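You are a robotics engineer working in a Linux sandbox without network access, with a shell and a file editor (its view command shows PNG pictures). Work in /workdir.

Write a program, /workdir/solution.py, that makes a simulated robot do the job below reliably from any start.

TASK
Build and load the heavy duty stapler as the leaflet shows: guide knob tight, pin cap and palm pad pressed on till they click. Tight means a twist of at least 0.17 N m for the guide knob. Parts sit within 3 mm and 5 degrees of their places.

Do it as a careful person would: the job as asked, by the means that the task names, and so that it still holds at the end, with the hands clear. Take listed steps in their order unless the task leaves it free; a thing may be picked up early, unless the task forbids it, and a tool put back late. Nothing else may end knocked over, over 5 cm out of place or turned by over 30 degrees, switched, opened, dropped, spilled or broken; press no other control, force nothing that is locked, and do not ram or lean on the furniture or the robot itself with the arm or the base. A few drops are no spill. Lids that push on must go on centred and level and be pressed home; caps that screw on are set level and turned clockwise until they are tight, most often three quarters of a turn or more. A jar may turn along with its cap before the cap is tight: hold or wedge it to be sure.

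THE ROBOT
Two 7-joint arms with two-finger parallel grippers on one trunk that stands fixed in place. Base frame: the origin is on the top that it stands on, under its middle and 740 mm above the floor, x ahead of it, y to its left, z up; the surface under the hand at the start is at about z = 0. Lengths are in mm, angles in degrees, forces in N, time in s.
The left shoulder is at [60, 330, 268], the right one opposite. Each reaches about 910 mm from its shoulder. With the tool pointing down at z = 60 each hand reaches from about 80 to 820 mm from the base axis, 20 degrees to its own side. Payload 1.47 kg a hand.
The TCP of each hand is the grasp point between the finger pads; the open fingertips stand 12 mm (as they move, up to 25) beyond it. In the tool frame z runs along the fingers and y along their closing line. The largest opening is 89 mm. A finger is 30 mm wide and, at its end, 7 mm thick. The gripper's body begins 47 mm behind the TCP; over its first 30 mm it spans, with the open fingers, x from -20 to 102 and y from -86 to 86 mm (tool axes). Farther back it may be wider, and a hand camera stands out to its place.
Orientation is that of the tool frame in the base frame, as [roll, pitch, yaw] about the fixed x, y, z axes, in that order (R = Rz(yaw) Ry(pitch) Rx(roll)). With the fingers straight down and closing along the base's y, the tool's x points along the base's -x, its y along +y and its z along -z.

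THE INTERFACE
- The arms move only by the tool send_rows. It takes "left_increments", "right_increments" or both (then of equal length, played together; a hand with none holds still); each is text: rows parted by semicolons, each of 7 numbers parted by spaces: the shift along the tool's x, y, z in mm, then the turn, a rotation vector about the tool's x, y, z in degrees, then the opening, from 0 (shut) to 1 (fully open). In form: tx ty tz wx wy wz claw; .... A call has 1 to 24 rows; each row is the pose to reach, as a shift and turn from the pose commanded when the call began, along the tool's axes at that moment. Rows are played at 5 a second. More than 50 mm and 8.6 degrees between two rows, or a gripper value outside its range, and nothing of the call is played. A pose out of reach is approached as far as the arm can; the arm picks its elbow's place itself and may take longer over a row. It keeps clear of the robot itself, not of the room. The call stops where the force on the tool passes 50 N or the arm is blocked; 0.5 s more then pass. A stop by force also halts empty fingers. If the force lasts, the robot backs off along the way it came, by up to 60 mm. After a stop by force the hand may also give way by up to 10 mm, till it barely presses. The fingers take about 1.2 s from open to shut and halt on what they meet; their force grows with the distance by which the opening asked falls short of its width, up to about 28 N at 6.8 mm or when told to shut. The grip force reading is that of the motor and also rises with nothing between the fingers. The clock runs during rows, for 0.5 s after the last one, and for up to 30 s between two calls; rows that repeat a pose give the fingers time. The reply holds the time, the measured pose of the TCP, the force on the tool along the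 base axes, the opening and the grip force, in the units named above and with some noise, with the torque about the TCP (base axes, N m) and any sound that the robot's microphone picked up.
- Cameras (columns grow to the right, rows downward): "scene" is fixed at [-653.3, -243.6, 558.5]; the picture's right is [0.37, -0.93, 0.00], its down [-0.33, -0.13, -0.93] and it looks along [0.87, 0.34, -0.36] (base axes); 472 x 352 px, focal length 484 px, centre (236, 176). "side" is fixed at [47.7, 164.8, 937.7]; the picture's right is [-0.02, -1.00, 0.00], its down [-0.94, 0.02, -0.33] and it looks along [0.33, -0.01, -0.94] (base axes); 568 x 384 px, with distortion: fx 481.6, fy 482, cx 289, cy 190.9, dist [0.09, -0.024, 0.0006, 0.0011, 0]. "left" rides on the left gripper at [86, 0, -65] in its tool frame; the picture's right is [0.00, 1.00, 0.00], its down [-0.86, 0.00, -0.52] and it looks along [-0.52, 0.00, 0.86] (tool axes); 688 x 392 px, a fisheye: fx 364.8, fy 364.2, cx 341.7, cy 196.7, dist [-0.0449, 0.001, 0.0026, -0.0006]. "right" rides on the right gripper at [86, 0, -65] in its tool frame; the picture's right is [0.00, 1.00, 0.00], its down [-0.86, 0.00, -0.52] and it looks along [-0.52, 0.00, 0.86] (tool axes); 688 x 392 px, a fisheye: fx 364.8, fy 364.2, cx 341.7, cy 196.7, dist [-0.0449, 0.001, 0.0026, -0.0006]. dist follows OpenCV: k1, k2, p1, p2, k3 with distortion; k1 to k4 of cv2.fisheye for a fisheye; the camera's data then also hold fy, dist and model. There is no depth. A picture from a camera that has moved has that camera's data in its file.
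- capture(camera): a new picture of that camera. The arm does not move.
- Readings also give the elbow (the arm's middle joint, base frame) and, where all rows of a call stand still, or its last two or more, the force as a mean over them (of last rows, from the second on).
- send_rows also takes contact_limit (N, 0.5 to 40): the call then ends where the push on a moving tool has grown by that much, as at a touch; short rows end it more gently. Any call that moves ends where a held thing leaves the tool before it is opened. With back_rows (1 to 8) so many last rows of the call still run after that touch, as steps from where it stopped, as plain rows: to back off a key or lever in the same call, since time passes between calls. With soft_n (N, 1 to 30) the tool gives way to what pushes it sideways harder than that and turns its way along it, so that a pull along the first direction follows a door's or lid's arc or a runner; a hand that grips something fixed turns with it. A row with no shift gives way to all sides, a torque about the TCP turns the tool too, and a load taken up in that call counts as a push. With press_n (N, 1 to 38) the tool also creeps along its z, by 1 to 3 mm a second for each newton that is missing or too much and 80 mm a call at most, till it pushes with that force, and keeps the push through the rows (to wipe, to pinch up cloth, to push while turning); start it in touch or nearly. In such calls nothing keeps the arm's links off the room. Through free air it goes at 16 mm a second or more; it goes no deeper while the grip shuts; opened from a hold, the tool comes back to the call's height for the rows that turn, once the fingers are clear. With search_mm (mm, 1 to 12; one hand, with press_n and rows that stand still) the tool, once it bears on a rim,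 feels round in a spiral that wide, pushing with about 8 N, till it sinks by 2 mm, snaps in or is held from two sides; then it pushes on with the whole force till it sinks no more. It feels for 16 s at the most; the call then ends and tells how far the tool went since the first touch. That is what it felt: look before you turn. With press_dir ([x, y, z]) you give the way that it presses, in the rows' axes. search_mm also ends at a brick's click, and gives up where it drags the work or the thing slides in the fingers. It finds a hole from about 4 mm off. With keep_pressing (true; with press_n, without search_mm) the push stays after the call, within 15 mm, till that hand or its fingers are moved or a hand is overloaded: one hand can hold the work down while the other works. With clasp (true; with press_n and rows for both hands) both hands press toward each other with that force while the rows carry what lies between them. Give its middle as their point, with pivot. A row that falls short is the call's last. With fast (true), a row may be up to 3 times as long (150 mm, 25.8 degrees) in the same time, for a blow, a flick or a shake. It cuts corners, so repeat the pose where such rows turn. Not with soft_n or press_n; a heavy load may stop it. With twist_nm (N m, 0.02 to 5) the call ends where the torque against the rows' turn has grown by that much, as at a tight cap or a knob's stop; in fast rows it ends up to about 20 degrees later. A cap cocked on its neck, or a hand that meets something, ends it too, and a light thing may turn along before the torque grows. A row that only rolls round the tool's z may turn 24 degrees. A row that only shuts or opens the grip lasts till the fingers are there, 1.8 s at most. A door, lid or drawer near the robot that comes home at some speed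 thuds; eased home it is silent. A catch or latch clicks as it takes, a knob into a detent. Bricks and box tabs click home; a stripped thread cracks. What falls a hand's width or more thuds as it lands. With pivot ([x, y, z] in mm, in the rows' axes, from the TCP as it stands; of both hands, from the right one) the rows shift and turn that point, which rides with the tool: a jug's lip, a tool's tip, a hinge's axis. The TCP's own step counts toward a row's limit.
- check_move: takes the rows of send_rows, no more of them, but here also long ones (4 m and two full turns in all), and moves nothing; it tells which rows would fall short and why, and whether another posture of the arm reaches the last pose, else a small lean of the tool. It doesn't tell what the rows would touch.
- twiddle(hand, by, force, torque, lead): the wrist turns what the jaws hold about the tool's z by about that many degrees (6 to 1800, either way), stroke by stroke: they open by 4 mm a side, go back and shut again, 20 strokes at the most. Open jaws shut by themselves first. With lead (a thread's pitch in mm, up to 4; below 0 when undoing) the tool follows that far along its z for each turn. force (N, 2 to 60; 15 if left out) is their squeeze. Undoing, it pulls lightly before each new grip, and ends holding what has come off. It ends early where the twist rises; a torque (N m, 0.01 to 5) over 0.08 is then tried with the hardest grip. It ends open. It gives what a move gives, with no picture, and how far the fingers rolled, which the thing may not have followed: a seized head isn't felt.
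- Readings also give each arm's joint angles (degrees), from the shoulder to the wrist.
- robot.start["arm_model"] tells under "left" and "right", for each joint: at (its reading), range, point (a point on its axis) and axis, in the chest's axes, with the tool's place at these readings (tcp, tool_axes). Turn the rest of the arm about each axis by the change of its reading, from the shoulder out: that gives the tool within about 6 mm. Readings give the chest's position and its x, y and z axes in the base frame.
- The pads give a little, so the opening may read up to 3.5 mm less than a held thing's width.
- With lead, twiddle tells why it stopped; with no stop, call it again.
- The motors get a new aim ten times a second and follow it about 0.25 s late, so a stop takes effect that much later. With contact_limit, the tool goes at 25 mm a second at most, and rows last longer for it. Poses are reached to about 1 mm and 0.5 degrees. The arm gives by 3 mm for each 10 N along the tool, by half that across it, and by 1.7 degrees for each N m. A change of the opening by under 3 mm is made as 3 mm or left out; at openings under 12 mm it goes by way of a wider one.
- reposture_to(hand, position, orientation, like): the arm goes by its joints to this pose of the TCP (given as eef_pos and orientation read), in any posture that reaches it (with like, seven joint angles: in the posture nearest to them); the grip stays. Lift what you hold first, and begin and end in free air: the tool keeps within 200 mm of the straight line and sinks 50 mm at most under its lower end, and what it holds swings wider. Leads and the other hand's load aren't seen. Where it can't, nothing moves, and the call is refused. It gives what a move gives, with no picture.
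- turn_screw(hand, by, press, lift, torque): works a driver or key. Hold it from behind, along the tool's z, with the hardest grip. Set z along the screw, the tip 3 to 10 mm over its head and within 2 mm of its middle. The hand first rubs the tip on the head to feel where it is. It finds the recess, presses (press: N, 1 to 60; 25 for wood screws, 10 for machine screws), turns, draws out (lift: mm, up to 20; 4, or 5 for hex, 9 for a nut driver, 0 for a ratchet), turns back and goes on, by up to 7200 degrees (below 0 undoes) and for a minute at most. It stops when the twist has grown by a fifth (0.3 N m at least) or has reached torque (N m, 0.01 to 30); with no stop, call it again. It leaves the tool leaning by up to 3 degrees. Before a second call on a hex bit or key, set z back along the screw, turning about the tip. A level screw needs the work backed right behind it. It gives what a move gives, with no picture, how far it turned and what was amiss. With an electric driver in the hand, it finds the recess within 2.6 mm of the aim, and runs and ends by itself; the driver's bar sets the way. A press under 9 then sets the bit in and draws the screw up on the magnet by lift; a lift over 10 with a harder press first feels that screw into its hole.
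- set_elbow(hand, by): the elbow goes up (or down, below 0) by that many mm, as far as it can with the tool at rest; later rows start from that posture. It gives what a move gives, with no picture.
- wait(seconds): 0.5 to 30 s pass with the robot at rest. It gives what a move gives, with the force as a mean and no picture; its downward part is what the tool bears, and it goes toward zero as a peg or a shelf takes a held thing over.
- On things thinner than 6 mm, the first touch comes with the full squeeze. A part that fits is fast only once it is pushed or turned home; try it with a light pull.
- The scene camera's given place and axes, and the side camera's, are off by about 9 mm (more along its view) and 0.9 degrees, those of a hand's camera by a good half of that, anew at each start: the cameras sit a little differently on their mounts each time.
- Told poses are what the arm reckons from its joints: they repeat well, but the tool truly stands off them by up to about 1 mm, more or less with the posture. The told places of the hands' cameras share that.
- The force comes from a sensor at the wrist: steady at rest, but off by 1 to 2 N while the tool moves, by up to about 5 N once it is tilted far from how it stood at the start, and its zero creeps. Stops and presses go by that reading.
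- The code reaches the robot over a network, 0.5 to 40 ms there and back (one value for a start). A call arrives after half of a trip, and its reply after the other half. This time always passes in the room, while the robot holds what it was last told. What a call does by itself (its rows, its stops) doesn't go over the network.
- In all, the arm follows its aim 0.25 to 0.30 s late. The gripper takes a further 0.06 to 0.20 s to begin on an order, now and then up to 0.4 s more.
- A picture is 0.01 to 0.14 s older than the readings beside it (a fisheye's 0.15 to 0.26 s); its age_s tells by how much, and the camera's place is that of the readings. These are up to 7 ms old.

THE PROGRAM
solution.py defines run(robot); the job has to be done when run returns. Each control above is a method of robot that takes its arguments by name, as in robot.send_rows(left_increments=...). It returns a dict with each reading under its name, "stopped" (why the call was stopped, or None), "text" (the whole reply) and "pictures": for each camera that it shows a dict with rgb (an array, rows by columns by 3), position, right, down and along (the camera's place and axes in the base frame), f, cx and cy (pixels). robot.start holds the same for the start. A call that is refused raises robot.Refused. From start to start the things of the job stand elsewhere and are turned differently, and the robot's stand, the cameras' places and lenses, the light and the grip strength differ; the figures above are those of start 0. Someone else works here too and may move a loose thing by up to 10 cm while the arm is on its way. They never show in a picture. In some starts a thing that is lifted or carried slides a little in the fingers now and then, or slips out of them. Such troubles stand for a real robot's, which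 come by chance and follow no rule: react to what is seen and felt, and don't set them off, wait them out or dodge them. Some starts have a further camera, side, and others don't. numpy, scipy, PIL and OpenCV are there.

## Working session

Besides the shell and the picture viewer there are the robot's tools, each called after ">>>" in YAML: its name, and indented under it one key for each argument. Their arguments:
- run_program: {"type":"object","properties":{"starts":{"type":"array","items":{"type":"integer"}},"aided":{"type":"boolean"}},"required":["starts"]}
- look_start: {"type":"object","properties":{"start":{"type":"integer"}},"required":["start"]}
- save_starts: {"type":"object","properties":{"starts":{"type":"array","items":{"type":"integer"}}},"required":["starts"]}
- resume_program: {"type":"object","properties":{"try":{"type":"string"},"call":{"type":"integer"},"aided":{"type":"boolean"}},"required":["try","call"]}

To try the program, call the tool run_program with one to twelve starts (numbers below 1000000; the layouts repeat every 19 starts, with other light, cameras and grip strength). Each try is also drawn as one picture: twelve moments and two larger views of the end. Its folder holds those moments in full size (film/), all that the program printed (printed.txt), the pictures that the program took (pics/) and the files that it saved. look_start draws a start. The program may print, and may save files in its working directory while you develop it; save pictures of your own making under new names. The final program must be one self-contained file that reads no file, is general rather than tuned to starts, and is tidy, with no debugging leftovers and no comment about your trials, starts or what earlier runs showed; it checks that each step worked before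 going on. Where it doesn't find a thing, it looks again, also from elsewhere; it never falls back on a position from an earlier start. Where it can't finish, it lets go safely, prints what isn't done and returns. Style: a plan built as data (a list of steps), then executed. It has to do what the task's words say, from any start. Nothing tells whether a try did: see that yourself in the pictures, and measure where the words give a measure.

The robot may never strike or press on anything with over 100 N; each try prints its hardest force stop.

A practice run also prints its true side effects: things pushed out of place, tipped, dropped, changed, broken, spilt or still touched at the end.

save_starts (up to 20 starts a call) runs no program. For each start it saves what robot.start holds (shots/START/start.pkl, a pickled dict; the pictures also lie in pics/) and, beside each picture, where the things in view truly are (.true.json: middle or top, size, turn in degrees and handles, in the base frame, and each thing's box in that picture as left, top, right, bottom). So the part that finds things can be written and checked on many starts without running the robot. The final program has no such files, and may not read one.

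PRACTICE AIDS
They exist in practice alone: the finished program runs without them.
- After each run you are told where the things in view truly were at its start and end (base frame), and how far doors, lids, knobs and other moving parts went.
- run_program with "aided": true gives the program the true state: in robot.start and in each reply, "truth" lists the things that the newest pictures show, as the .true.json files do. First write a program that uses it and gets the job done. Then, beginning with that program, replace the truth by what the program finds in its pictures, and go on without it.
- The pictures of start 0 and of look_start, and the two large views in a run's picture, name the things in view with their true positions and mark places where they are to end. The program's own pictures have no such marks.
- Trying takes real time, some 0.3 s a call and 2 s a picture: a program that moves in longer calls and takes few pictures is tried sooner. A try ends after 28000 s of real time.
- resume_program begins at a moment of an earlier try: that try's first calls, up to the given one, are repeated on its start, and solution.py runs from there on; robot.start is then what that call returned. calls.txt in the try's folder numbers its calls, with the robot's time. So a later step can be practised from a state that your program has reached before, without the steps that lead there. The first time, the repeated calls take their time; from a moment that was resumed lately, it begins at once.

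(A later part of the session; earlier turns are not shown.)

```bash
cd /workdir && du -sh runs 2>/dev/null; wc -l src/*.py && cat src/70_job.py src/90_plan.py
```

```text
3.0G	runs
  104 src/10_math.py
  284 src/20_shapes.py
  218 src/30_hand.py
  261 src/40_view.py
  213 src/45_find.py
  171 src/50_grasp.py
  187 src/60_scene.py
  418 src/70_job.py
   57 src/90_plan.py
 1913 total

# ---------------------------------------------------------------- the work

PARKED = TO_BENCH @ shift(180, -240, 540) @ downward(180)
CLEAR_HEIGHT = 300.0
SHUT_HAND = Shape([Solid(hand_skin(0, 0))], spacing=50.0)
CHEEKS = Pinch((0, 118, 70), X, 46.4, (12,), (0,), lean=20)
TIGHT, FIRM_TWIST = 0.17, 0.24
HARDEST_PRESS = 43.0
MOST_TROUBLES = 12


@dataclass(eq=False)
class Step:
    """One part's way into the stapler.

    home: its pose in the frame of the thing that it goes `on`.  way: the offsets from there that it passes, up to
    where it comes to rest under a light push.  key: its point that most needs to be in place.
    loose: how many of the parts just before it can still be knocked out of their places.
    """
    name: str
    shape: Shape
    pinches: list
    on: str
    home: np.ndarray
    way: list
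    actions: list
    key: tuple = (0, 0, 0)
    loose: int = 1


class Job:
    """The hands, what they know of the scene, and the actions that the steps are made of."""

    def __init__(self, robot, plan):
        readings = dict(robot.start)
        self.hand, self.helper = Hand(robot, "left", readings), Hand(robot, "right", readings)
        self.scene = Scene(self.hand, {step.name: step.shape for step in plan})
        self.plan, self.fastened, self.failed_grips = plan, set(), []
        self.grasp, self.source, self.backing = None, None, None

    def home(self, step):
        return self.scene.places[step.on] @ step.home

    def waypoints(self, step):
        """The places that the part passes, and at last its home."""
        return apply(self.scene.places[step.on], step.home[:3, 3] + np.array([*step.way, (0, 0, 0)]))

    def on_its_way(self, step, place, first):
        """Whether a part at that pose is lined up between one of its waypoints and its home."""
        points = self.waypoints(step)
        return (norm(np.linspace(points[first], points[-1], 40) - place[:3, 3], axis=1).min() < 3
                and step.shape.apart(place, self.home(step))[1] < 10)

    def held(self):
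        return self.hand.pose @ inv(self.grasp.tool)

    def is_fast(self, step):
        """Whether the held part may already be screwed or clicked on."""
        return any(step.way[-1]) and self.on_its_way(step, self.held(), -2)

    def carry(self, step, place):
        load = apply(inv(self.grasp.tool), step.shape.skin[::5])
        try:
            self.hand.travel(place @ self.grasp.tool, self.scene.bodies(), load)
        except NoWay:
            self.failed_grips.append(self.source @ self.grasp.tool)
            raise

    def make_room(self, step):
        """If the base stands too near to the robot for work on its front, draw it off by the hinge's cheeks."""
        hand, scene = self.hand, self.scene
        base = scene.places["base"]
        front = pose(apply(base, (0, -82, 50))) @ downward(180)
        lack = next((y for y in range(0, 100, 5) if hand.arm.posture(shift(y=y) @ front) is not None), 0)
        goal = shift(y=lack + 5) @ base
        grasp = lack and Planner(hand.arm, BASE, base, scene.bodies("base"), []).best([CHEEKS], goal[None])
        if not grasp:
            return
        hand.grip(grasp.opening)
        hand.travel(shift(z=35) @ base @ grasp.tool, scene.bodies())
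        if not hand.move(base @ grasp.tool, contact_limit=5):
            raise Trouble("the fingers met something")
        hand.grip(0)
        hand.move(goal @ grasp.tool, pace=5, contact_limit=25)
        scene.move_base(on_table(hand.pose @ inv(grasp.tool)))
        hand.grip(grasp.opening)
        hand.move(shift(z=40) @ hand.pose, pace=10)
        scene.inspect(ALL_SIDES[:2])

    def pick(self, step, grasp):
        hand, scene = self.hand, self.scene
        tool = scene.places[step.name] @ grasp.tool
        hand.grip(grasp.opening)
        hand.travel(pose(35 * way_out(tool)) @ tool, scene.bodies())
        if scene.search(step.name, [scene.picture()]).judge(scene.places[step.name], LEVEL / 3)[0] < 0.2:
            raise Trouble("it is no longer where it was")
        self.failed_grips.append(tool)
        hand.move(tool, contact_limit=5)
        if apart(hand.pose, tool)[0] > 2.5:
            raise Trouble("the fingers met something")
        hand.grip(0)
        if hand.width < 4 or (abs(hand.width - grasp.width) > 3 and not grasp.rough):
            raise Trouble("the fingers did not close on it")
        miss = step_between(inv(grasp.tool), inv(hand.pose) @ scene.places.pop(step.name))
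        grasp.tool = inv(nudged(inv(grasp.tool), miss * (1, 0, 1, 0, 1, 0)))
        self.grasp, hand.held_width = grasp, hand.width
        self.source = self.held()
        if not self.is_fast(step):
            self.withdraw(step)
        self.failed_grips.pop()

    def way_back(self, step):
        """The shift after which the held part can be lifted: back along its way, or out from under the long parts."""
        scene, held = self.scene, self.held()
        if self.on_its_way(step, held, -3):
            return self.waypoints(step)[-3] - held[:3, 3]
        roofs = [(scene.shapes[name], scene.places[name]) for name in scene.fitted
                 if scene.shapes[name].long and scene.places[name][2, 3] > held[2, 3] + 15]
        column = np.vstack([apply(held, step.shape.skin[::5]) + up * Z for up in range(10, 100, 5)])
        aside = scene.places["base"][:3, 0] * np.sign((inv(scene.places["base"]) @ held)[0, 3])
        return next((far * unit(aside + 0.2 * Z) for far in range(0, 45, 4)
                     if clearance(column + far * aside, roofs).min() > 8), 0 * Z)

    def withdraw(self, step):
        hand, back = self.hand, self.way_back(step)
        if not hand.move(pose(back) @ hand.pose, pose(back + 20 * Z) @ hand.pose, contact_limit=9):
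            raise Trouble("it does not come free")

    def set_down(self, step, place):
        self.carry(step, shift(z=20) @ place)
        self.hand.weigh()
        self.hand.move(shift(z=-3) @ place @ self.grasp.tool, pace=2.5, contact_limit=3)
        self.let_go(step)

    def planner(self, step):
        scene = self.scene
        scene.locate(step.name)
        return Planner(self.hand.arm, step.shape, scene.places[step.name], scene.bodies(step.name), self.failed_grips)

    def put_aside(self, step, planner, must_turn=False):
        grasp = planner.to_table(step.pinches, must_turn) or planner.to_table(planner.rough_pinches(), must_turn)
        if not grasp:
            self.failed_grips = []
            raise Trouble("there is no room to take it")
        self.pick(step, grasp)
        self.set_down(step, grasp.goal)

    def take(self, step):
        """Pick the part up so that it can be fitted; one that lies wrong for that is first turned up on the table."""
        helper = [(SHUT_HAND, self.behind_pin())] if Job.back_pin in step.actions else []
        for turns in range(6):
            planner = self.planner(step)
            goals = self.scene.places[step.on] @ pose(step.way[-1]) @ step.home @ planner.twins
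            grasp = planner.best(step.pinches, goals, more=helper)
            if grasp:
                return self.pick(step, grasp)
            self.put_aside(step, planner, must_turn=turns > 0)
        raise Trouble("it does not stay the right way up")

    def look_at_load(self, step):
        """See how the part sits in the fingers now; tells how far it has slid."""
        view = self.scene.picture().among(self.scene.bodies())
        before = self.held()
        mark, place = find_in_fingers(step.shape, before, view)
        if mark < 0.1:
            raise Trouble("it sits askew in the fingers")
        self.grasp.tool = inv(place) @ self.hand.pose
        return apart(before, place)[0]

    def advance(self, step, goal, way, to_rest):
        """Bring the held part along `way` to the goal, feeling round for the opening if it catches.

        Gives the side offset at which it got there.
        """
        hand = self.hand

        def short():
            return (goal - self.held())[:3, 3] @ way

        def go(offset, **limits):
            tool = pose(offset) @ goal @ self.grasp.tool
            return hand.move(tool, pace=np.clip(apart(hand.pose, tool)[0] / 8, 1, 2.5), **limits)

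        rings = [apply(swing(Z, way) @ turn(a * Z), r * Y)
                 for r, n in ((1.2, 6), (2.4, 10)) for a in np.arange(n) * 360 / n]
        offset, offsets, nearest, slack = np.zeros(3), [], np.inf, 1.8 if step.shape.long else 2.4
        while True:
            if go(offset + 5 * to_rest * way, contact_limit=4) and to_rest and hand.wrench[:3] @ way > -1.5:
                raise Trouble("there is nothing for it to rest on")
            if short() > slack and (nearest == np.inf or step.shape.long):
                self.look_at_load(step)
            if short() < slack:
                return offset
            if short() < nearest - 1.5:
                nearest, offsets = short(), [offset + ring for ring in rings]
                if not step.shape.long and press({hand: way}, 7, lambda: short() < max(slack, nearest - 2.5)):
                    offset = (self.held() - goal)[:3, 3] + short() * way
                    continue
                press({hand: way}, 0)
            hand.move(pose((short() - nearest - 3) * way) @ hand.pose)
            if not offsets or not go(offsets[0] - (nearest + 3) * way, contact_limit=4):
                raise Trouble(f"it catches {nearest:.0f} mm short")
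            offset = offsets.pop(0)

    def line_up(self, step):
        """Carry the held part to where its way begins."""
        if not self.is_fast(step):
            self.carry(step, pose(self.waypoints(step)[0], self.grasp.goal[:3, :3]))

    def seat(self, step):
        """Bring the held part along its way to where it rests."""
        if self.is_fast(step):
            return self.hand.weigh()
        points, axes, offset = self.waypoints(step)[:-1], self.grasp.goal[:3, :3], np.zeros(3)
        if self.look_at_load(step) > 1:
            self.hand.move(pose(points[0], axes) @ self.grasp.tool)
        self.hand.weigh()
        for k, point in enumerate(points[1:], 1):
            offset += self.advance(step, pose(point + offset, axes), unit(point - points[k - 1]), k == len(points) - 1)

    def let_go(self, step):
        hand = self.hand
        press({hand: -Z}, 0)
        self.scene.places[step.name] = self.held()
        hand.grip(self.grasp.width + 6)
        self.grasp = None
        hand.move(pose(40 * way_out(hand.pose)) @ hand.pose, pace=10)

    def screw_tight(self, step):
        """Turn the held knob clockwise, stroke by stroke, till it takes a firm twist."""
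        hand = self.hand

        def roll(degrees, pace=23, **limits):
            angles = np.linspace(0, degrees, int(abs(degrees) / pace) + 2)[1:]
            return hand.nudge(*(np.r_[0, 0, 0, a * hand.pose[:3, 2]] for a in [*angles, degrees, degrees]), **limits)

        for _ in range(30):
            press({hand: -Z}, 4)
            if not roll(np.clip(hand.joints[6] + 100, 20, 180), twist_nm=0.1):
                twists = []
                while len(twists) < 6 or (len(twists) < 24 and 0.06 < np.mean(twists[-6:]) < FIRM_TWIST):
                    roll(2)
                    twists.append(-hand.wrench[3:] @ hand.pose[:3, 2])
                if np.mean(twists[-6:]) > TIGHT + 0.02:
                    self.fastened.add(step.name)
                    return roll(-1)
            hand.grip(self.grasp.width + 10)
            roll(-np.clip(80 - hand.joints[6], 20, 180))
            centre = self.waypoints(step)[-1] + (reach_of(self.grasp.width) + 3.5) * Z
            hand.move(pose(centre) @ downward(heading(hand.pose[:, 0])))
            hand.weigh()
            hand.grip(0)
            hand.held_width = self.grasp.width
        raise Trouble("it does not get tight")

    def behind_pin(self):
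        places = self.scene.places
        return fingertip_pose(apply(places["hinge pin"], PIN.high * Z), -places["base"][:3, 0], downward(320, -45))

    def back_pin(self, step):
        """Set the other hand's shut fingers against the pin's head."""
        base, helper, tool = self.scene.places["base"], self.helper, self.behind_pin()
        self.backing = pose(14 * base[:3, 0] + 160 * Z) @ tool
        joints = helper.arm.posture(self.backing)
        if joints is None:
            raise Trouble("the right hand cannot reach the pin")
        helper.grip(0)
        helper.reposture(self.backing, joints)
        helper.move(shift(z=-120) @ self.backing)
        helper.move(shift(z=-160) @ self.backing, contact_limit=5)
        helper.weigh()
        helper.move(pose(-6 * base[:3, 0]) @ tool, pace=2, contact_limit=3)
        if apart(helper.pose, tool)[0] > 5:
            raise Trouble("the right hand did not find the pin's head")

    def stand_back(self, step=None):
        if self.backing is not None:
            backing, self.backing = self.backing, None
            self.helper.move(pose(14 * self.scene.places["base"][:3, 0]) @ self.helper.pose, backing)
        self.helper.reposture(PARKED, self.helper.arm.posture(PARKED))

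    def press_home(self, step):
        """Press on the part's top with shut fingers till it clicks."""
        hand = self.hand
        home = self.home(step)
        way, top = -home[:3, 2], self.waypoints(step)[-2] + step.shape.high[2] * home[:3, 2]
        tool = fingertip_pose(top, way, self.scene.places["base"] @ downward(180, -40 if way[2] > -0.5 else 0))
        hand.grip(0)
        hand.travel(pose(30 * Z - 12 * way) @ tool, self.scene.bodies())
        hand.move(pose(-12 * way) @ tool, contact_limit=5)
        hand.weigh()
        hand.move(pose(4 * way) @ tool, pace=2, contact_limit=3)
        pushes = {hand: way} | ({} if self.backing is None else {self.helper: -way})
        if not hand.heard_click:
            press(pushes, HARDEST_PRESS, lambda: hand.heard_click or (hand.pose - tool)[:3, 3] @ way > 7)
        if hand.heard_click:
            self.fastened.add(step.name)
        press(pushes, 0)
        hand.move(pose(-12 * way) @ hand.pose, pose(40 * Z - 12 * way) @ hand.pose, pace=10)
        if step.name not in self.fastened:
            raise Trouble("it did not click")

    def measure(self, step, views):
        """Measure a part that should be at home, unless it is loose and shows better near by; gives the mark."""
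        scene = self.scene
        home = scene.places[step.name] = self.home(step)
        search = scene.search(step.name, views)
        there = max((search.judge(home, leeway) for leeway in (LEVEL, FREE)), key=mark_of)
        elsewhere = there if step.name in self.fastened else scene.examine(step.name, views)
        mark, scene.places[step.name] = elsewhere if elsewhere[0] > max(there[0] + 0.08, SURE) else there
        return mark

    def is_home(self, step):
        place, home = self.scene.places[step.name], self.home(step)
        distance, tilt = step.shape.apart(place, home)
        return (max(distance, norm(apply(place, step.key) - apply(home, step.key))) < 2.8 and tilt < 5
                and (step.name in self.fastened or not any(step.way[-1])))

    def shows_home(self, step, views):
        needed = FAINT if step.name in self.fastened else GOOD if step.shape.long else LIKELY
        return self.measure(step, views) > needed and self.is_home(step)

    def inspect(self, step, spots):
        """Close views of these spots of the stapler, in which the thing that the part goes on is measured."""
        scene = self.scene
        views = scene.inspect(spots)
        if step.on != "base":
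            scene.places[step.on] = scene.search(step.on, views).judge(scene.places[step.on], FREE)[1]
        return views

    def check(self, step):
        """See that the part is at home."""
        spots = apply(inv(self.scene.places["base"]) @ self.home(step), step.shape.spots)
        if not self.shows_home(step, self.inspect(step, [(spot, 180) for spot in spots])):
            raise Trouble("it is not seen in its place")
        self.scene.fitted.append(step.name)
        self.failed_grips = []

    def uncover(self, step):
        """Take a long part off the stapler, since it hides what is under it."""
        if step.shape.long and self.scene.places.get(step.name, np.eye(4))[2, 3] > 55:
            self.put_aside(step, self.planner(step))

    def review(self, step):
        """Look the stapler over before a step goes on: an earlier part that has left its place must be fitted anew."""
        views, k = self.inspect(step, ALL_SIDES), self.plan.index(step)
        for earlier in self.plan[max(k - step.loose, 0):k]:
            mark = self.measure(earlier, views)
            if earlier.name in self.scene.fitted and (mark < -0.05 or (mark > LIKELY and not self.is_home(earlier))):
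                self.uncover(step)
                self.scene.fitted = [other.name for other in self.plan if other.name in self.scene.fitted
                                     and earlier.name not in (other.name, other.on)]
                raise Trouble(f"the {earlier.name} has left its place")
        return views

    def take_stock(self, step):
        """After a trouble, find the part and see how things stand; it may be at home after all."""
        if step.name in self.fastened:
            return self.check(step)
        self.scene.locate(step.name)
        if not self.is_home(step):
            self.uncover(step)
        views = self.review(step)
        if apart(self.scene.places[step.name], self.home(step))[0] < 5 and self.shows_home(step, views):
            self.scene.fitted.append(step.name)

    def recover(self, step):
        """Get both hands empty and clear; a held part goes back to where it was taken from."""
        hand = self.hand
        if hand.heard_click and Job.press_home in step.actions:
            self.fastened.add(step.name)
        if self.backing is not None:
            self.stand_back()
        if self.grasp and not hand.held_width and not step.shape.long and self.on_its_way(step, self.held(), 0):
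            self.scene.places[step.name] = self.home(step)
        if self.grasp and hand.held_width:
            try:
                if not self.is_fast(step):
                    self.withdraw(step)
                    self.set_down(step, self.source)
            except Trouble as trouble:
                print(f"{step.name}: {trouble}")
            if self.grasp and hand.held_width:
                self.let_go(step)
        self.grasp = None
        hand.grip(max(hand.opening, hand.width + 6))
        if hand.pose[2, 3] < 180:
            hand.move(pose(30 * way_out(hand.pose)) @ hand.pose, pace=10)

    def steps_left(self):
        return [step for step in self.plan if step.name not in self.scene.fitted]

    def work(self):
        """Carry out the steps in their order; after a trouble, get clear, take stock and go on from there."""
        troubles, upset = [], None
        while self.steps_left():
            step = self.steps_left()[0]
            try:
                if upset:
                    self.recover(upset)
                    if troubles.count(step) >= MOST_TROUBLES:
                        return
                    upset = None
                    if troubles.count(step) % 2 == 0:
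                        self.scene.survey()
                    self.take_stock(step)
                else:
                    if not self.scene.surveys:
                        self.scene.survey()
                    for action in [Job.make_room, *step.actions, Job.check]:
                        action(self, step)
            except Trouble as trouble:
                print(f"{step.name}: {trouble}")
                upset = upset or step
                troubles.append(step)
                if troubles.count(step) > MOST_TROUBLES + 1:
                    return

# ---------------------------------------------------------------- the plan

LAY_IN = [Job.take, Job.line_up, Job.seat, Job.let_go]
STRIP_PINCHES = [Pinch((0, 0, 5), X, 13, (3.5,)), Pinch((0, 0, 0), Y, 45, (4, 1, -2, -4))]
STRIP_WAY = [(0, 2.5, 36), (0, 2.5, 4), (0, 0, 4), (0, 0, 0)]

PLAN = [
    Step("anvil", ANVIL, [Pinch((0, 0, 0), Y, 26, (3, 1.5, 0)), Pinch((0, 0, 0), X, 36, (3, 1.5, 0))],
         "base", shift(0, -124, 23), [(0, 0, 22), (0, 0, 0)], LAY_IN),
    Step("paper guide", GUIDE, [Pinch((0, 0, -4), X, 80, (4, 1)), Pinch((0, 0, -2), Y, 28, (1.8,), (0, -26, 26))],
         "base", shift(0, -78, 23), [(0, 0, 30), (0, 0, 0)], LAY_IN),
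    Step("guide knob", KNOB,
         [Pinch((0, 0, 7), X, 25.4, (9, 5, 2), (0,), lean=0), Pinch((0, 0, 7), X, 25.4, (5, 2, 0), lean=-1)],
         "base", shift(0, -78, 35), [(0, 0, 25), (0, 0, 6)],
         [Job.take, Job.line_up, Job.seat, Job.screw_tight, Job.let_go]),
    Step("return spring", SPRING, [Pinch((0, 0, 6), X, 18, (7, 4))],
         "base", shift(0, -51, 36), [(0, 0, 30), (0, 0, 0)], LAY_IN, loose=0),
    Step("magazine", MAGAZINE,
         [Pinch((0, y, -3.5), X, 22, (6, 3, 0)) for y in (0, -35, 35, -70, 70)]
         + [Pinch((0, -128.2, 10), Y, 13.5, (9, 5), lean=-1),
            Pinch((0, 0, -3.5), Z, 13, (8, 4, 0, -4), lean=-1, ahead=X)],
         "base", shift(0, 0, 64), [(0, -1.5, 40), (0, -1.5, 15), (0, -1.5, 5), (0, 0, 5), (0, 0, 0)], LAY_IN,
         key=(0, 118, 4)),
    Step("front strip", STRIP, STRIP_PINCHES, "magazine", shift(0, -98.2, 3), STRIP_WAY, LAY_IN),
    Step("rear strip", STRIP, STRIP_PINCHES, "magazine", shift(0, -52.8, 3), STRIP_WAY, LAY_IN, loose=2),
    Step("pusher", PUSHER, [Pinch((0, -21, 5), X, 13, (3.5,)), Pinch((0, 0, -4.5), Y, 72, (4, 1, -2))],
         "magazine", shift(0, 6.2, 3.5), [(0, 2.5, 34), (0, 2.5, 14), (0, 0, 14), (0, 0, 0)], LAY_IN, loose=3),
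    Step("lever", LEVER,
         [Pinch((0, y, 7 - 0.1 * y), X, 33, (8, 5, 2)) for y in (0, -40, 40, -75)]
         + [Pinch((0, y, 7.2 - 0.1 * y), unit((0, 0.1, 1)), width, (4, 0, -4), (0,), lean=20, ahead=side * X)
            for y, width in ((17, 14.5), (-55, 15)) for side in SIDES]
         + [Pinch((0, -27, -12), Y, 12, (14, 8, 0), lean=-1), Pinch((0, 120, -20), Y, 35, (14, 8, 0), lean=-1)],
         "base", shift(0, -2.5, 89), [(0, 0, 42), (0, 0, 11), (0, 0, 0)], [Job.review, *LAY_IN],
         key=(0, 120.5, -21), loose=4),
    Step("hinge pin", PIN, [Pinch((0, 0, 28.5), X, 18.6, (8, 5), (12,), lean=20, ahead=Y),
                            Pinch((0, 0, 2), X, 7.6, (3, 1.5), lean=-1)],
         "base", pose(HINGE + 1.6 * X) @ turn(90 * Y), [(68, 0, 30), (68, 0, 0), (0, 0, 0)], LAY_IN),
    Step("pin cap", CAP, [Pinch((0, 0, 2), X, 20, (5,), (10, -10, 0), lean=90),
                          Pinch((0, 0, 0), X, 20, (4, 1), lean=-1)],
         "base", pose(HINGE - 31.5 * X) @ turn(-90 * Y), [(-22, 0, 25), (-22, 0, 0), (-1.8, 0, 0)],
         [Job.take, Job.line_up, Job.back_pin, Job.seat, Job.let_go, Job.press_home, Job.stand_back]),
    Step("palm pad", PAD, [Pinch((0, 0, -2.5), X, 38, (3, 1.5))],
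         "lever", shift(0, -117, 32.5), [(0, 0, 24), (0, 0, 2)], [Job.review, *LAY_IN, Job.press_home], loose=0),
]


def run(robot):
    job = Job(robot, PLAN)
    try:
        job.stand_back()
        job.work()
        job.hand.move(raised(job.hand.pose, CLEAR_HEIGHT))
    except Trouble as trouble:
        print(f"A hand cannot get clear: {trouble}")
    left = ", ".join(step.name for step in job.steps_left())
    print(f"Not done: {left}" if left else "The stapler is built and loaded.")
```

```bash
cd /workdir && cat src/50_grasp.py src/60_scene.py
```

```text
# ---------------------------------------------------------------- choosing a grasp

# Spots of the table over which the hand can lean far: one well away from the edge, and one with room for long parts.
SAFE_SPOT, ROOMY_SPOT = (-680, -50, 0), (-640, -110, 0)
RAKE = 40.0


@dataclass
class Pinch:
    """A way to take a part: the fingers close along `across` on its `width`, round `point`.

    depths: how far the fingertips may pass the point.  slides: how far the fingers' middle may lie beside it.
    The first of each is the best.  lean: how far the tool may turn about `across` from the direction `ahead`
    when the part is fitted; below zero, the pinch only serves to turn the part up.
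    """
    point: tuple
    across: np.ndarray
    width: float
    depths: tuple
    slides: tuple = (0, -5, 5, -9, 9, -12, 12)
    lean: float = 70
    ahead: tuple = (0, 0, -1)
    rough: bool = False

    def tools(self, fitting):
        """Each tool pose in the part's frame, with its cost."""
        rolls = [roll for roll in range(-170, 181, 10) if abs(roll) <= self.lean or not (fitting or self.rough)]
        for side, roll, (i, depth), slide in itertools.product(SIDES, rolls, enumerate(self.depths), self.slides):
            along = apply(turn(roll * self.across), self.ahead)
            beside = np.cross(self.across, along)
            place = self.point + (depth - reach_of(self.width)) * along + slide * beside
            yield pose(place, np.c_[side * beside, side * self.across, along]), 6 * i + abs(abs(slide) - self.slides[0])


@dataclass
class Grasp:
    """How to take a part: the tool's pose in the part's frame, and the part's pose where it is let go."""
    cost: float
    tool: np.ndarray
    goal: np.ndarray
    width: float
    opening: float
    rough: bool


def way_out(tool):
    """The direction in which open fingers slide off what is between them: up, and back if one lies under it."""
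    return unit(Z - tool[2, 1] * tool[:3, 1] - tool[2, 1] ** 2 * tool[:3, 2])


def fingertip_pose(point, way, orientation):
    """The pose, so turned, at which the shut fingers' foremost edge along `way` is at that point."""
    corners = np.vstack([solid.corners for solid in fingers(0).solids if solid.paint]) @ orientation[:3, :3].T
    ahead = corners @ way
    return pose(point - corners[ahead > ahead.max() - 0.6].mean(0), orientation[:3, :3])



def awkwardness(tools, points):
    """A cost for each tool pose: for its lean, and a high one where it brings these of its points to the table."""
    lean = angle(tools[:, :3, 2], -Z)
    low = (tools[:, 2, :3] @ points.T).min(1) + tools[:, 2, 3]
    return lean ** 2 / 100 + 4 * (tools[:, 0, 0] - tools[:, 1, 0] + 1.5) + 1000 * ((low < 1) | (lean > 92))


class Planner:
    """Chooses how to take a part from its place so that the hand is free both there and where it lets go.

    failed: poses of the tool at which it has not got hold of the part.
    """

    def __init__(self, arm, shape, place, bodies, failed):
        self.arm, self.shape, self.place, self.bodies, self.failed = arm, shape, place, bodies, failed
        self.twins = shape.twins[::10 if len(shape.twins) > 10 else 1]

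    def free(self, part, tool, width, opening, more):
        if any(np.all(np.less(apart(tool, other), (12, 18))) for other in self.failed):
            return False
        points = apply(tool, hand_skin(width, opening))
        points = np.vstack([points + back * way_out(tool) for back in (0, 15, 35)])
        if clearance(points, [*self.bodies, *more, (self.shape, part)], 1.0).min() < 1:
            return False
        return all(self.arm.reaches(shift(z=up) @ tool, self.bodies) for up in (0, 100))

    def easiest(self, parts, costs, tool, width, gaps, more=()):
        """The cheapest of a part's poses at which the hand is free: its cost, its index and the opening."""
        options = [(cost + 15 * i, k, gap) for k, cost in enumerate(costs) for i, gap in enumerate(gaps)]
        for cost, k, gap in sorted(options):
            if cost < 1000 and self.free(parts[k], parts[k] @ tool, width, min(OPEN, width + gap), more):
                return cost, k, min(OPEN, width + gap)
        return np.inf, None, None

    def best(self, pinches, goals, goal_costs=0.0, fitting=True, more=()):
        """The best grasp by which the part can be brought to one of these poses, or None.

        more: bodies that will be there by then.
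        """
        sources, options, best = self.place @ self.twins, [], None
        for rank, pinch in enumerate(pinches):
            hull = Solid(hand_skin(pinch.width, pinch.width)).corners
            for tool, cost in pinch.tools(fitting):
                here = awkwardness(sources[:1 if pinch.rough else None] @ tool, hull)
                there = awkwardness(goals @ tool, hull) + goal_costs
                options.append((cost + 10 * rank, here, there, tool, pinch))
        options.sort(key=lambda option: option[0] + option[1].min() + option[2].min())
        for cost, here, there, tool, pinch in options:
            if cost + here.min() + there.min() > (best.cost - 3 if best else 1000):
                break
            here, i, opening = self.easiest(sources, here, tool, pinch.width, (14, 7))
            there, j, _ = self.easiest(goals, there if opening else [], tool, pinch.width, (6,), more)
            if cost + here + there < (best.cost if best else 1000):
                best = Grasp(cost + here + there, self.twins[i] @ tool, goals[j] @ inv(self.twins[i]),
                             pinch.width, opening, pinch.rough)
        return best

    def rough_pinches(self):
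        """Pinches across the part as it lies, the narrowest first: it may turn in them, but they get it out."""
        ways = np.array([apply(turn(a * Z), X) for a in range(0, 180, 5)]) @ self.place[:3, :3]
        spans = ways @ self.shape.corners.T
        widths, middles = np.ptp(spans, axis=1), (spans.min(1) + spans.max(1)) / 2
        return [Pinch(middles[k] * ways[k], ways[k], round(widths[k]), (4, 0, -3), lean=50,
                      ahead=-self.place[2, :3], rough=True)
                for k in (np.argmin(widths) + np.array([0, 18, 3, -3, 15, 21, 6, -6, 12, 24, 9, 27])) % 36
                if widths[k] < 75]

    def room_at(self, points, far):
        return np.min([shape.distance(apply(inv(place), points), far=far) for shape, place in self.bodies], axis=0)

    def free_spot(self):
        """A spot on the table with room round it, as near to the best one as may be."""
        spots = grid(range(-760, -579, 20), range(-150, 251, 20), [4])
        remoteness = norm(spots - (ROOMY_SPOT if self.shape.long else SAFE_SPOT), axis=1)
        return spots[np.argmax(self.room_at(spots, 90) - 0.2 * remoteness)] * (1, 1, 0)

    def to_table(self, pinches, must_turn):
        """The best grasp to set the part on the table: the right way up, nearer to that, or else just in the open."""
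        spot, upright, goals, costs = self.free_spot(), self.shape.ups[0], [], []
        must_turn = must_turn or norm(spot - self.place[:3, 3]) < 60
        now = angle(self.place[:3, :3] @ self.twins[:, :3, :3] @ upright, Z).min()
        tilts = [0 * X] + [a * axis for a in (-48, -36, -24, -12, 12, 24, 36, 48) for axis in (X, Y)]
        for up, tilt, drop in itertools.product(self.shape.ups, tilts, (0, 4, 8, 16)):
            gain = now - angle(up, upright)
            cost = 0 if up @ upright > 0.99 else 60 if gain > 40 else 130 if gain > -20 and not must_turn else None
            if cost is not None:
                lie = turn(tilt) @ swing(up, Z)
                place = pose(spot + (drop - apply(lie, self.shape.corners)[:, 2].min()) * Z)
                goals += [place @ turn(facing * Z) @ lie for facing in range(0, 360, 45)]
                short = angle(apply(lie, upright), Z) - angle(up, upright)
                costs += [cost + tilt @ tilt / 6 + 3 * short * (gain > 40) + 8 * drop] * 8
        outline = self.shape.skin[::len(self.shape.skin) // 60]
        cramped = np.array([self.room_at(apply(goal, outline) * (1, 1, 0), 20).min() < 20 for goal in goals])
        return self.best(pinches, np.array(goals), costs + 1000 * cramped, fitting=False)

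    def to_rake(self):
        """A pose of the shut fingertips on the part's top and a shift by which they draw it into the open, or None."""
        skin = apply(self.place, self.shape.skin)
        top = skin[np.argmax(skin[:, 2] - 0.3 * norm((skin - self.place[:3, 3])[:, :2], axis=1))]
        pulls = [RAKE * turn(a * Z)[:3, 0] for a in range(0, 360, 15)]
        pulls = [pull for pull in pulls
                 if clearance(swept(skin, pull) + 2.5 * Z + 0.05 * pull, self.bodies).min() > 0]
        pulls.sort(key=lambda pull: -self.room_at(top + pull + np.outer((-5, 40), Z), 90).sum())
        for pull, lean, side, facing in itertools.product(pulls[:4], range(0, 61, 15), (0, 30, -30, 60, -60),
                                                          (0, 180, 90, 270)):
            aim = turn((heading(pull) + side) * Z)
            tool = fingertip_pose(top + 4 * Z, -Z, aim @ turn(lean * Y) @ downward(facing))
            if (self.free(self.place, tool, 0, 0, ())
                    and self.free(shift(z=-99) @ self.place, pose(pull - 8 * Z) @ tool, 0, 0, ())):
                return tool, pull
        return None


# ---------------------------------------------------------------- what stands where

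# Places of the camera from which it takes in the whole bench, each with the tool's facing and lean.
SURVEY = [((-620, 60, 330), 180, 20), ((-560, 230, 330), 180, 25), ((-420, 130, 330), 180, 15),
          ((-200, 130, 330), 180, 28), ((-340, 230, 330), 90, 12), ((-540, 200, 330), 90, 15),
          ((-440, 40, 330), 15, 15), ((-250, 130, 330), 0, 10)]
# Places of the camera as seen from a thing that it looks at, each with the tool's lean.
CLOSE_UPS = [((80, 60, 140), 0), ((15, 0, 160), 15), ((80, -60, 140), 0), ((125, 0, 115), -20)]
FIXTURES = {"robot": ROOM, "base": BASE, "leaflet": LEAFLET, "walls": WALLS,
            "small board": SMALL_BOARD, "long board": LONG_BOARD}
# Spots of the base, each with the facing for close views of it.
ALL_SIDES = [((0, 70, 45), 180), ((0, -70, 45), 180), ((0, -70, 45), 0), ((0, 70, 45), 0)]
SURE, GOOD, LIKELY, FAINT = 0.65, 0.55, 0.4, 0.15


class Scene:
    """The poses of all things, kept up to date through one hand's camera."""

    def __init__(self, hand, parts):
        self.hand, self.shapes = hand, FIXTURES | parts
        self.camera = Camera(hand.readings["pictures"][hand.name], hand.pose)
        self.places, self.fitted, self.surveys = {"robot": TO_BENCH}, [], 0
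        self.ruled_out = {}

    def bodies(self, *but):
        return [(self.shapes[name], place) for name, place in self.places.items() if name not in but]

    def search(self, name, views, more=()):
        return Search(self.shapes[name], views, [*self.bodies(name), *more], tumbles=name not in FIXTURES)

    def picture(self):
        hand = self.hand
        hand.call("wait", seconds=0.5)
        rgb = hand.robot.capture(camera=hand.name)["pictures"][hand.name]["rgb"]
        return View(self.camera, rgb, hand.pose, hand.width)

    def look(self, eye, facing, lean):
        """A view from there, or None if the hand cannot get there."""
        hand, bodies = self.hand, self.bodies()
        tool = pose(eye) @ downward(facing, lean) @ pose(-self.camera.mount[:3, 3])
        if clearance(apply(tool, hand_skin(0, OPEN)), bodies).min() < 20 or not hand.arm.reaches(tool, bodies):
            return None
        try:
            hand.travel(tool, bodies)
        except NoWay:
            return None
        if hand.opening < OPEN:
            hand.grip(OPEN)
        return self.picture()

    def close_views(self, point, facing=180):
        """Three views of a point from near by and from different sides, with about that facing."""
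        views = []
        for scale, aside in sorted(grid([1, 1.2, 1.45, 1.8], [0, -30, -60, -90, -135, -180, 30, 90]),
                                   key=lambda c: c[0] + abs(c[1]) / 300):
            for eye, lean in CLOSE_UPS:
                eye = scale * apply(turn((facing + aside) * Z), eye)
                if all(angle(eye, view.eye - point) > 24 for view in views):
                    views += filter(None, [self.look(point + eye, facing + aside, lean)])
                if len(views) == 3:
                    return views
        raise Trouble("the camera cannot get near")

    def move_base(self, place):
        change = place @ inv(self.places.setdefault("base", place))
        for name in ["base", *self.fitted]:
            self.places[name] = change @ self.places[name]

    def inspect(self, spots):
        """Close views of these spots of the base, which is measured in them; if it has been moved, it is sought."""
        for _ in range(3):
            base = self.places["base"]
            views = [view for spot, facing in spots for view in self.close_views(apply(base, spot), facing)]
            search = self.search("base", views)
            _, base = max((search.judge(base @ shift(y=y), LEVEL) for y in range(-24, 25, 8)), key=mark_of)
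            if all(agreement(BASE, base, search.views[k:k + 3]) > 0.5 for k in range(0, len(views), 3)):
                self.move_base(search.judge(base, LEVEL)[1])
                return views
            self.survey()
        raise Trouble("the base is not to be seen")

    def set_up(self, views, low, high):
        """Learn the table's colour and the camera's mount, and find the things that stay where they are."""
        table = grid(np.arange(-750, -100, 10), np.arange(-130, 0, 10), [0])
        sights = [(view, *view.among(self.bodies()).sees(table)) for view in views]
        self.camera.table = np.median(np.vstack([tones_of(view.rgb)[rows[seen], columns[seen], :2]
                                                 for view, seen, columns, rows in sights]), axis=0)
        fit_fingers(self.camera, views)
        mount = self.camera.mount
        for _, guess in self.search("base", views).scan(low, high, 6, 8):
            base = fit_mount(self.camera, views, guess, np.geomspace(8, 1.2, 14))
            if self.search("base", views).judge(base, LEVEL)[0] > SURE:
                break
            self.camera.mount = mount
        else:
            raise Trouble("the base is not to be seen")
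        self.move_base(base)
        self.places["leaflet"] = find_leaflet(views, self.bodies(), base)
        self.places["walls"] = find_corner(views, self.bodies())

    def calibrate(self, views):
        """Refine the camera's mount on close views of the base."""
        views = views + self.inspect([((0, 60, 40), 0), ((0, -40, 20), 90), ((0, -40, 20), 180)])
        self.move_base(fit_mount(self.camera, views, self.places["base"], np.geomspace(4, 1.2, 8)))

    def survey(self):
        """Look over the whole bench, each time from other places, and find whatever is not where it was."""
        aside = apply(turn(130 * self.surveys * Z), (-50, 0, 25)) * min(self.surveys, 1)
        margin = 60 * min(self.surveys, 2)
        low, high = (-800 - margin, -170, 2), (-20, 400 + margin, 45)
        self.surveys += 1
        views = [view for eye, facing, lean in SURVEY if (view := self.look(eye + aside, facing, lean))]
        if len(views) < 4:
            raise Trouble("the camera cannot get over the bench")
        first = "base" not in self.places
        if first:
            self.set_up(views, low, high)
        else:
            search = Search(BASE, views, self.bodies("base", *self.fitted), tumbles=False)
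            self.move_base(max(search.judge(self.places["base"], LEVEL), *search.scan(low, high, 6, 4), key=mark_of)[1])
        for name in ("small board", "long board"):
            search = self.search(name, views)
            sightings = search.scan(low, high, 6, 4) + ([] if first else [search.judge(self.places[name], LEVEL)])
            board = max(sightings, key=mark_of)[1]
            self.places[name] = pose(board[:3, 3] * (1, 1, 0)) @ turn(((heading(board[:, 0]) + 90) % 180 - 90) * Z)
        loose = [name for name in self.shapes if name not in FIXTURES and name not in self.fitted]
        for name in loose:
            if name in self.places and self.search(name, views).judge(self.places[name], FREE / 50)[0] < SURE:
                del self.places[name]
        for long in (True, False):
            self.find([name for name in loose if name not in self.places and self.shapes[name].long == long],
                      views, low, np.add(high, 40 * long * Z))
        if first:
            self.calibrate(views)

    def seek(self, name, views, *where, **how):
        """The best sighting of a part, but for the spots that closer looks have ruled out."""
        search = self.search(name, views)
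        for mark, place in search.scan(*where, **how):
            if all(norm(place[:3, 3] - spot) > 20 for spot in self.ruled_out.get(name, [])):
                return search.polish((mark, place))
        return -1, place

    def find(self, names, views, low, high):
        """Find these parts; where two claim one spot, the better mark wins and the other is sought again."""
        found = {name: self.seek(name, views, low, high, 4, 5) for name in names}
        while found:
            name = max(found, key=lambda name: found[name][0])
            mark, place = found.pop(name)
            if mark > LIKELY:
                self.places[name] = place
                for other, (mark, there) in found.items():
                    gap = self.shapes[name].distance(apply(inv(place) @ there, self.shapes[other].skin)).min()
                    if mark < SURE or gap < 0:
                        found[other] = self.seek(other, views, low, high, 4, 5)

    def examine(self, name, views):
        """The mark and pose of a part, from close views of where it should be."""
        search, place = self.search(name, views), self.places[name]
        reach = np.array([1, 1, 0]) * self.shapes[name].radius + (20, 20, 30)
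        sightings = [search.judge(place, leeway) for leeway in (LEVEL, FREE)]
        sightings += search.scan(np.maximum(place[:3, 3] - reach, (-1e4, -1e4, 1)), place[:3, 3] + reach,
                                 max(2, reach[0] / 40), 1, by_edges=True)
        return search.polish(max(sightings, key=mark_of))

    def comb(self, name):
        """Search the stapler itself for a part that may have fallen on it."""
        views = self.inspect([(np.add(spot, 50 * self.shapes[name].long * Z), facing) for spot, facing in ALL_SIDES])
        corners = apply(self.places["base"], grid([-60, 60], [-160, 150], [2, 100]))
        self.places[name] = self.seek(name, views, corners.min(0), corners.max(0), 3, 5, by_edges=True)[1]

    def locate(self, name):
        """Find out just where a part is.  A doubtful sighting counts once other places were searched in vain."""
        sightings, self.ruled_out = [], {name: []}
        for look_about, needed in ((lambda: None, GOOD), (self.survey, 0.5), (lambda: self.comb(name), 0.45),
                                   (self.survey, LIKELY), (self.survey, LIKELY)):
            look_about()
            if name in self.places:
                views = [view for spot in self.shapes[name].spots
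                         for view in self.close_views(apply(self.places[name], spot))]
                sightings.append(self.examine(name, views))
                self.ruled_out[name].append(self.places.pop(name)[:3, 3])
            if sightings and max(sightings, key=mark_of)[0] > needed:
                self.places[name], self.ruled_out = max(sightings, key=mark_of)[1], {}
                return
        raise Trouble("it is not to be seen")
```

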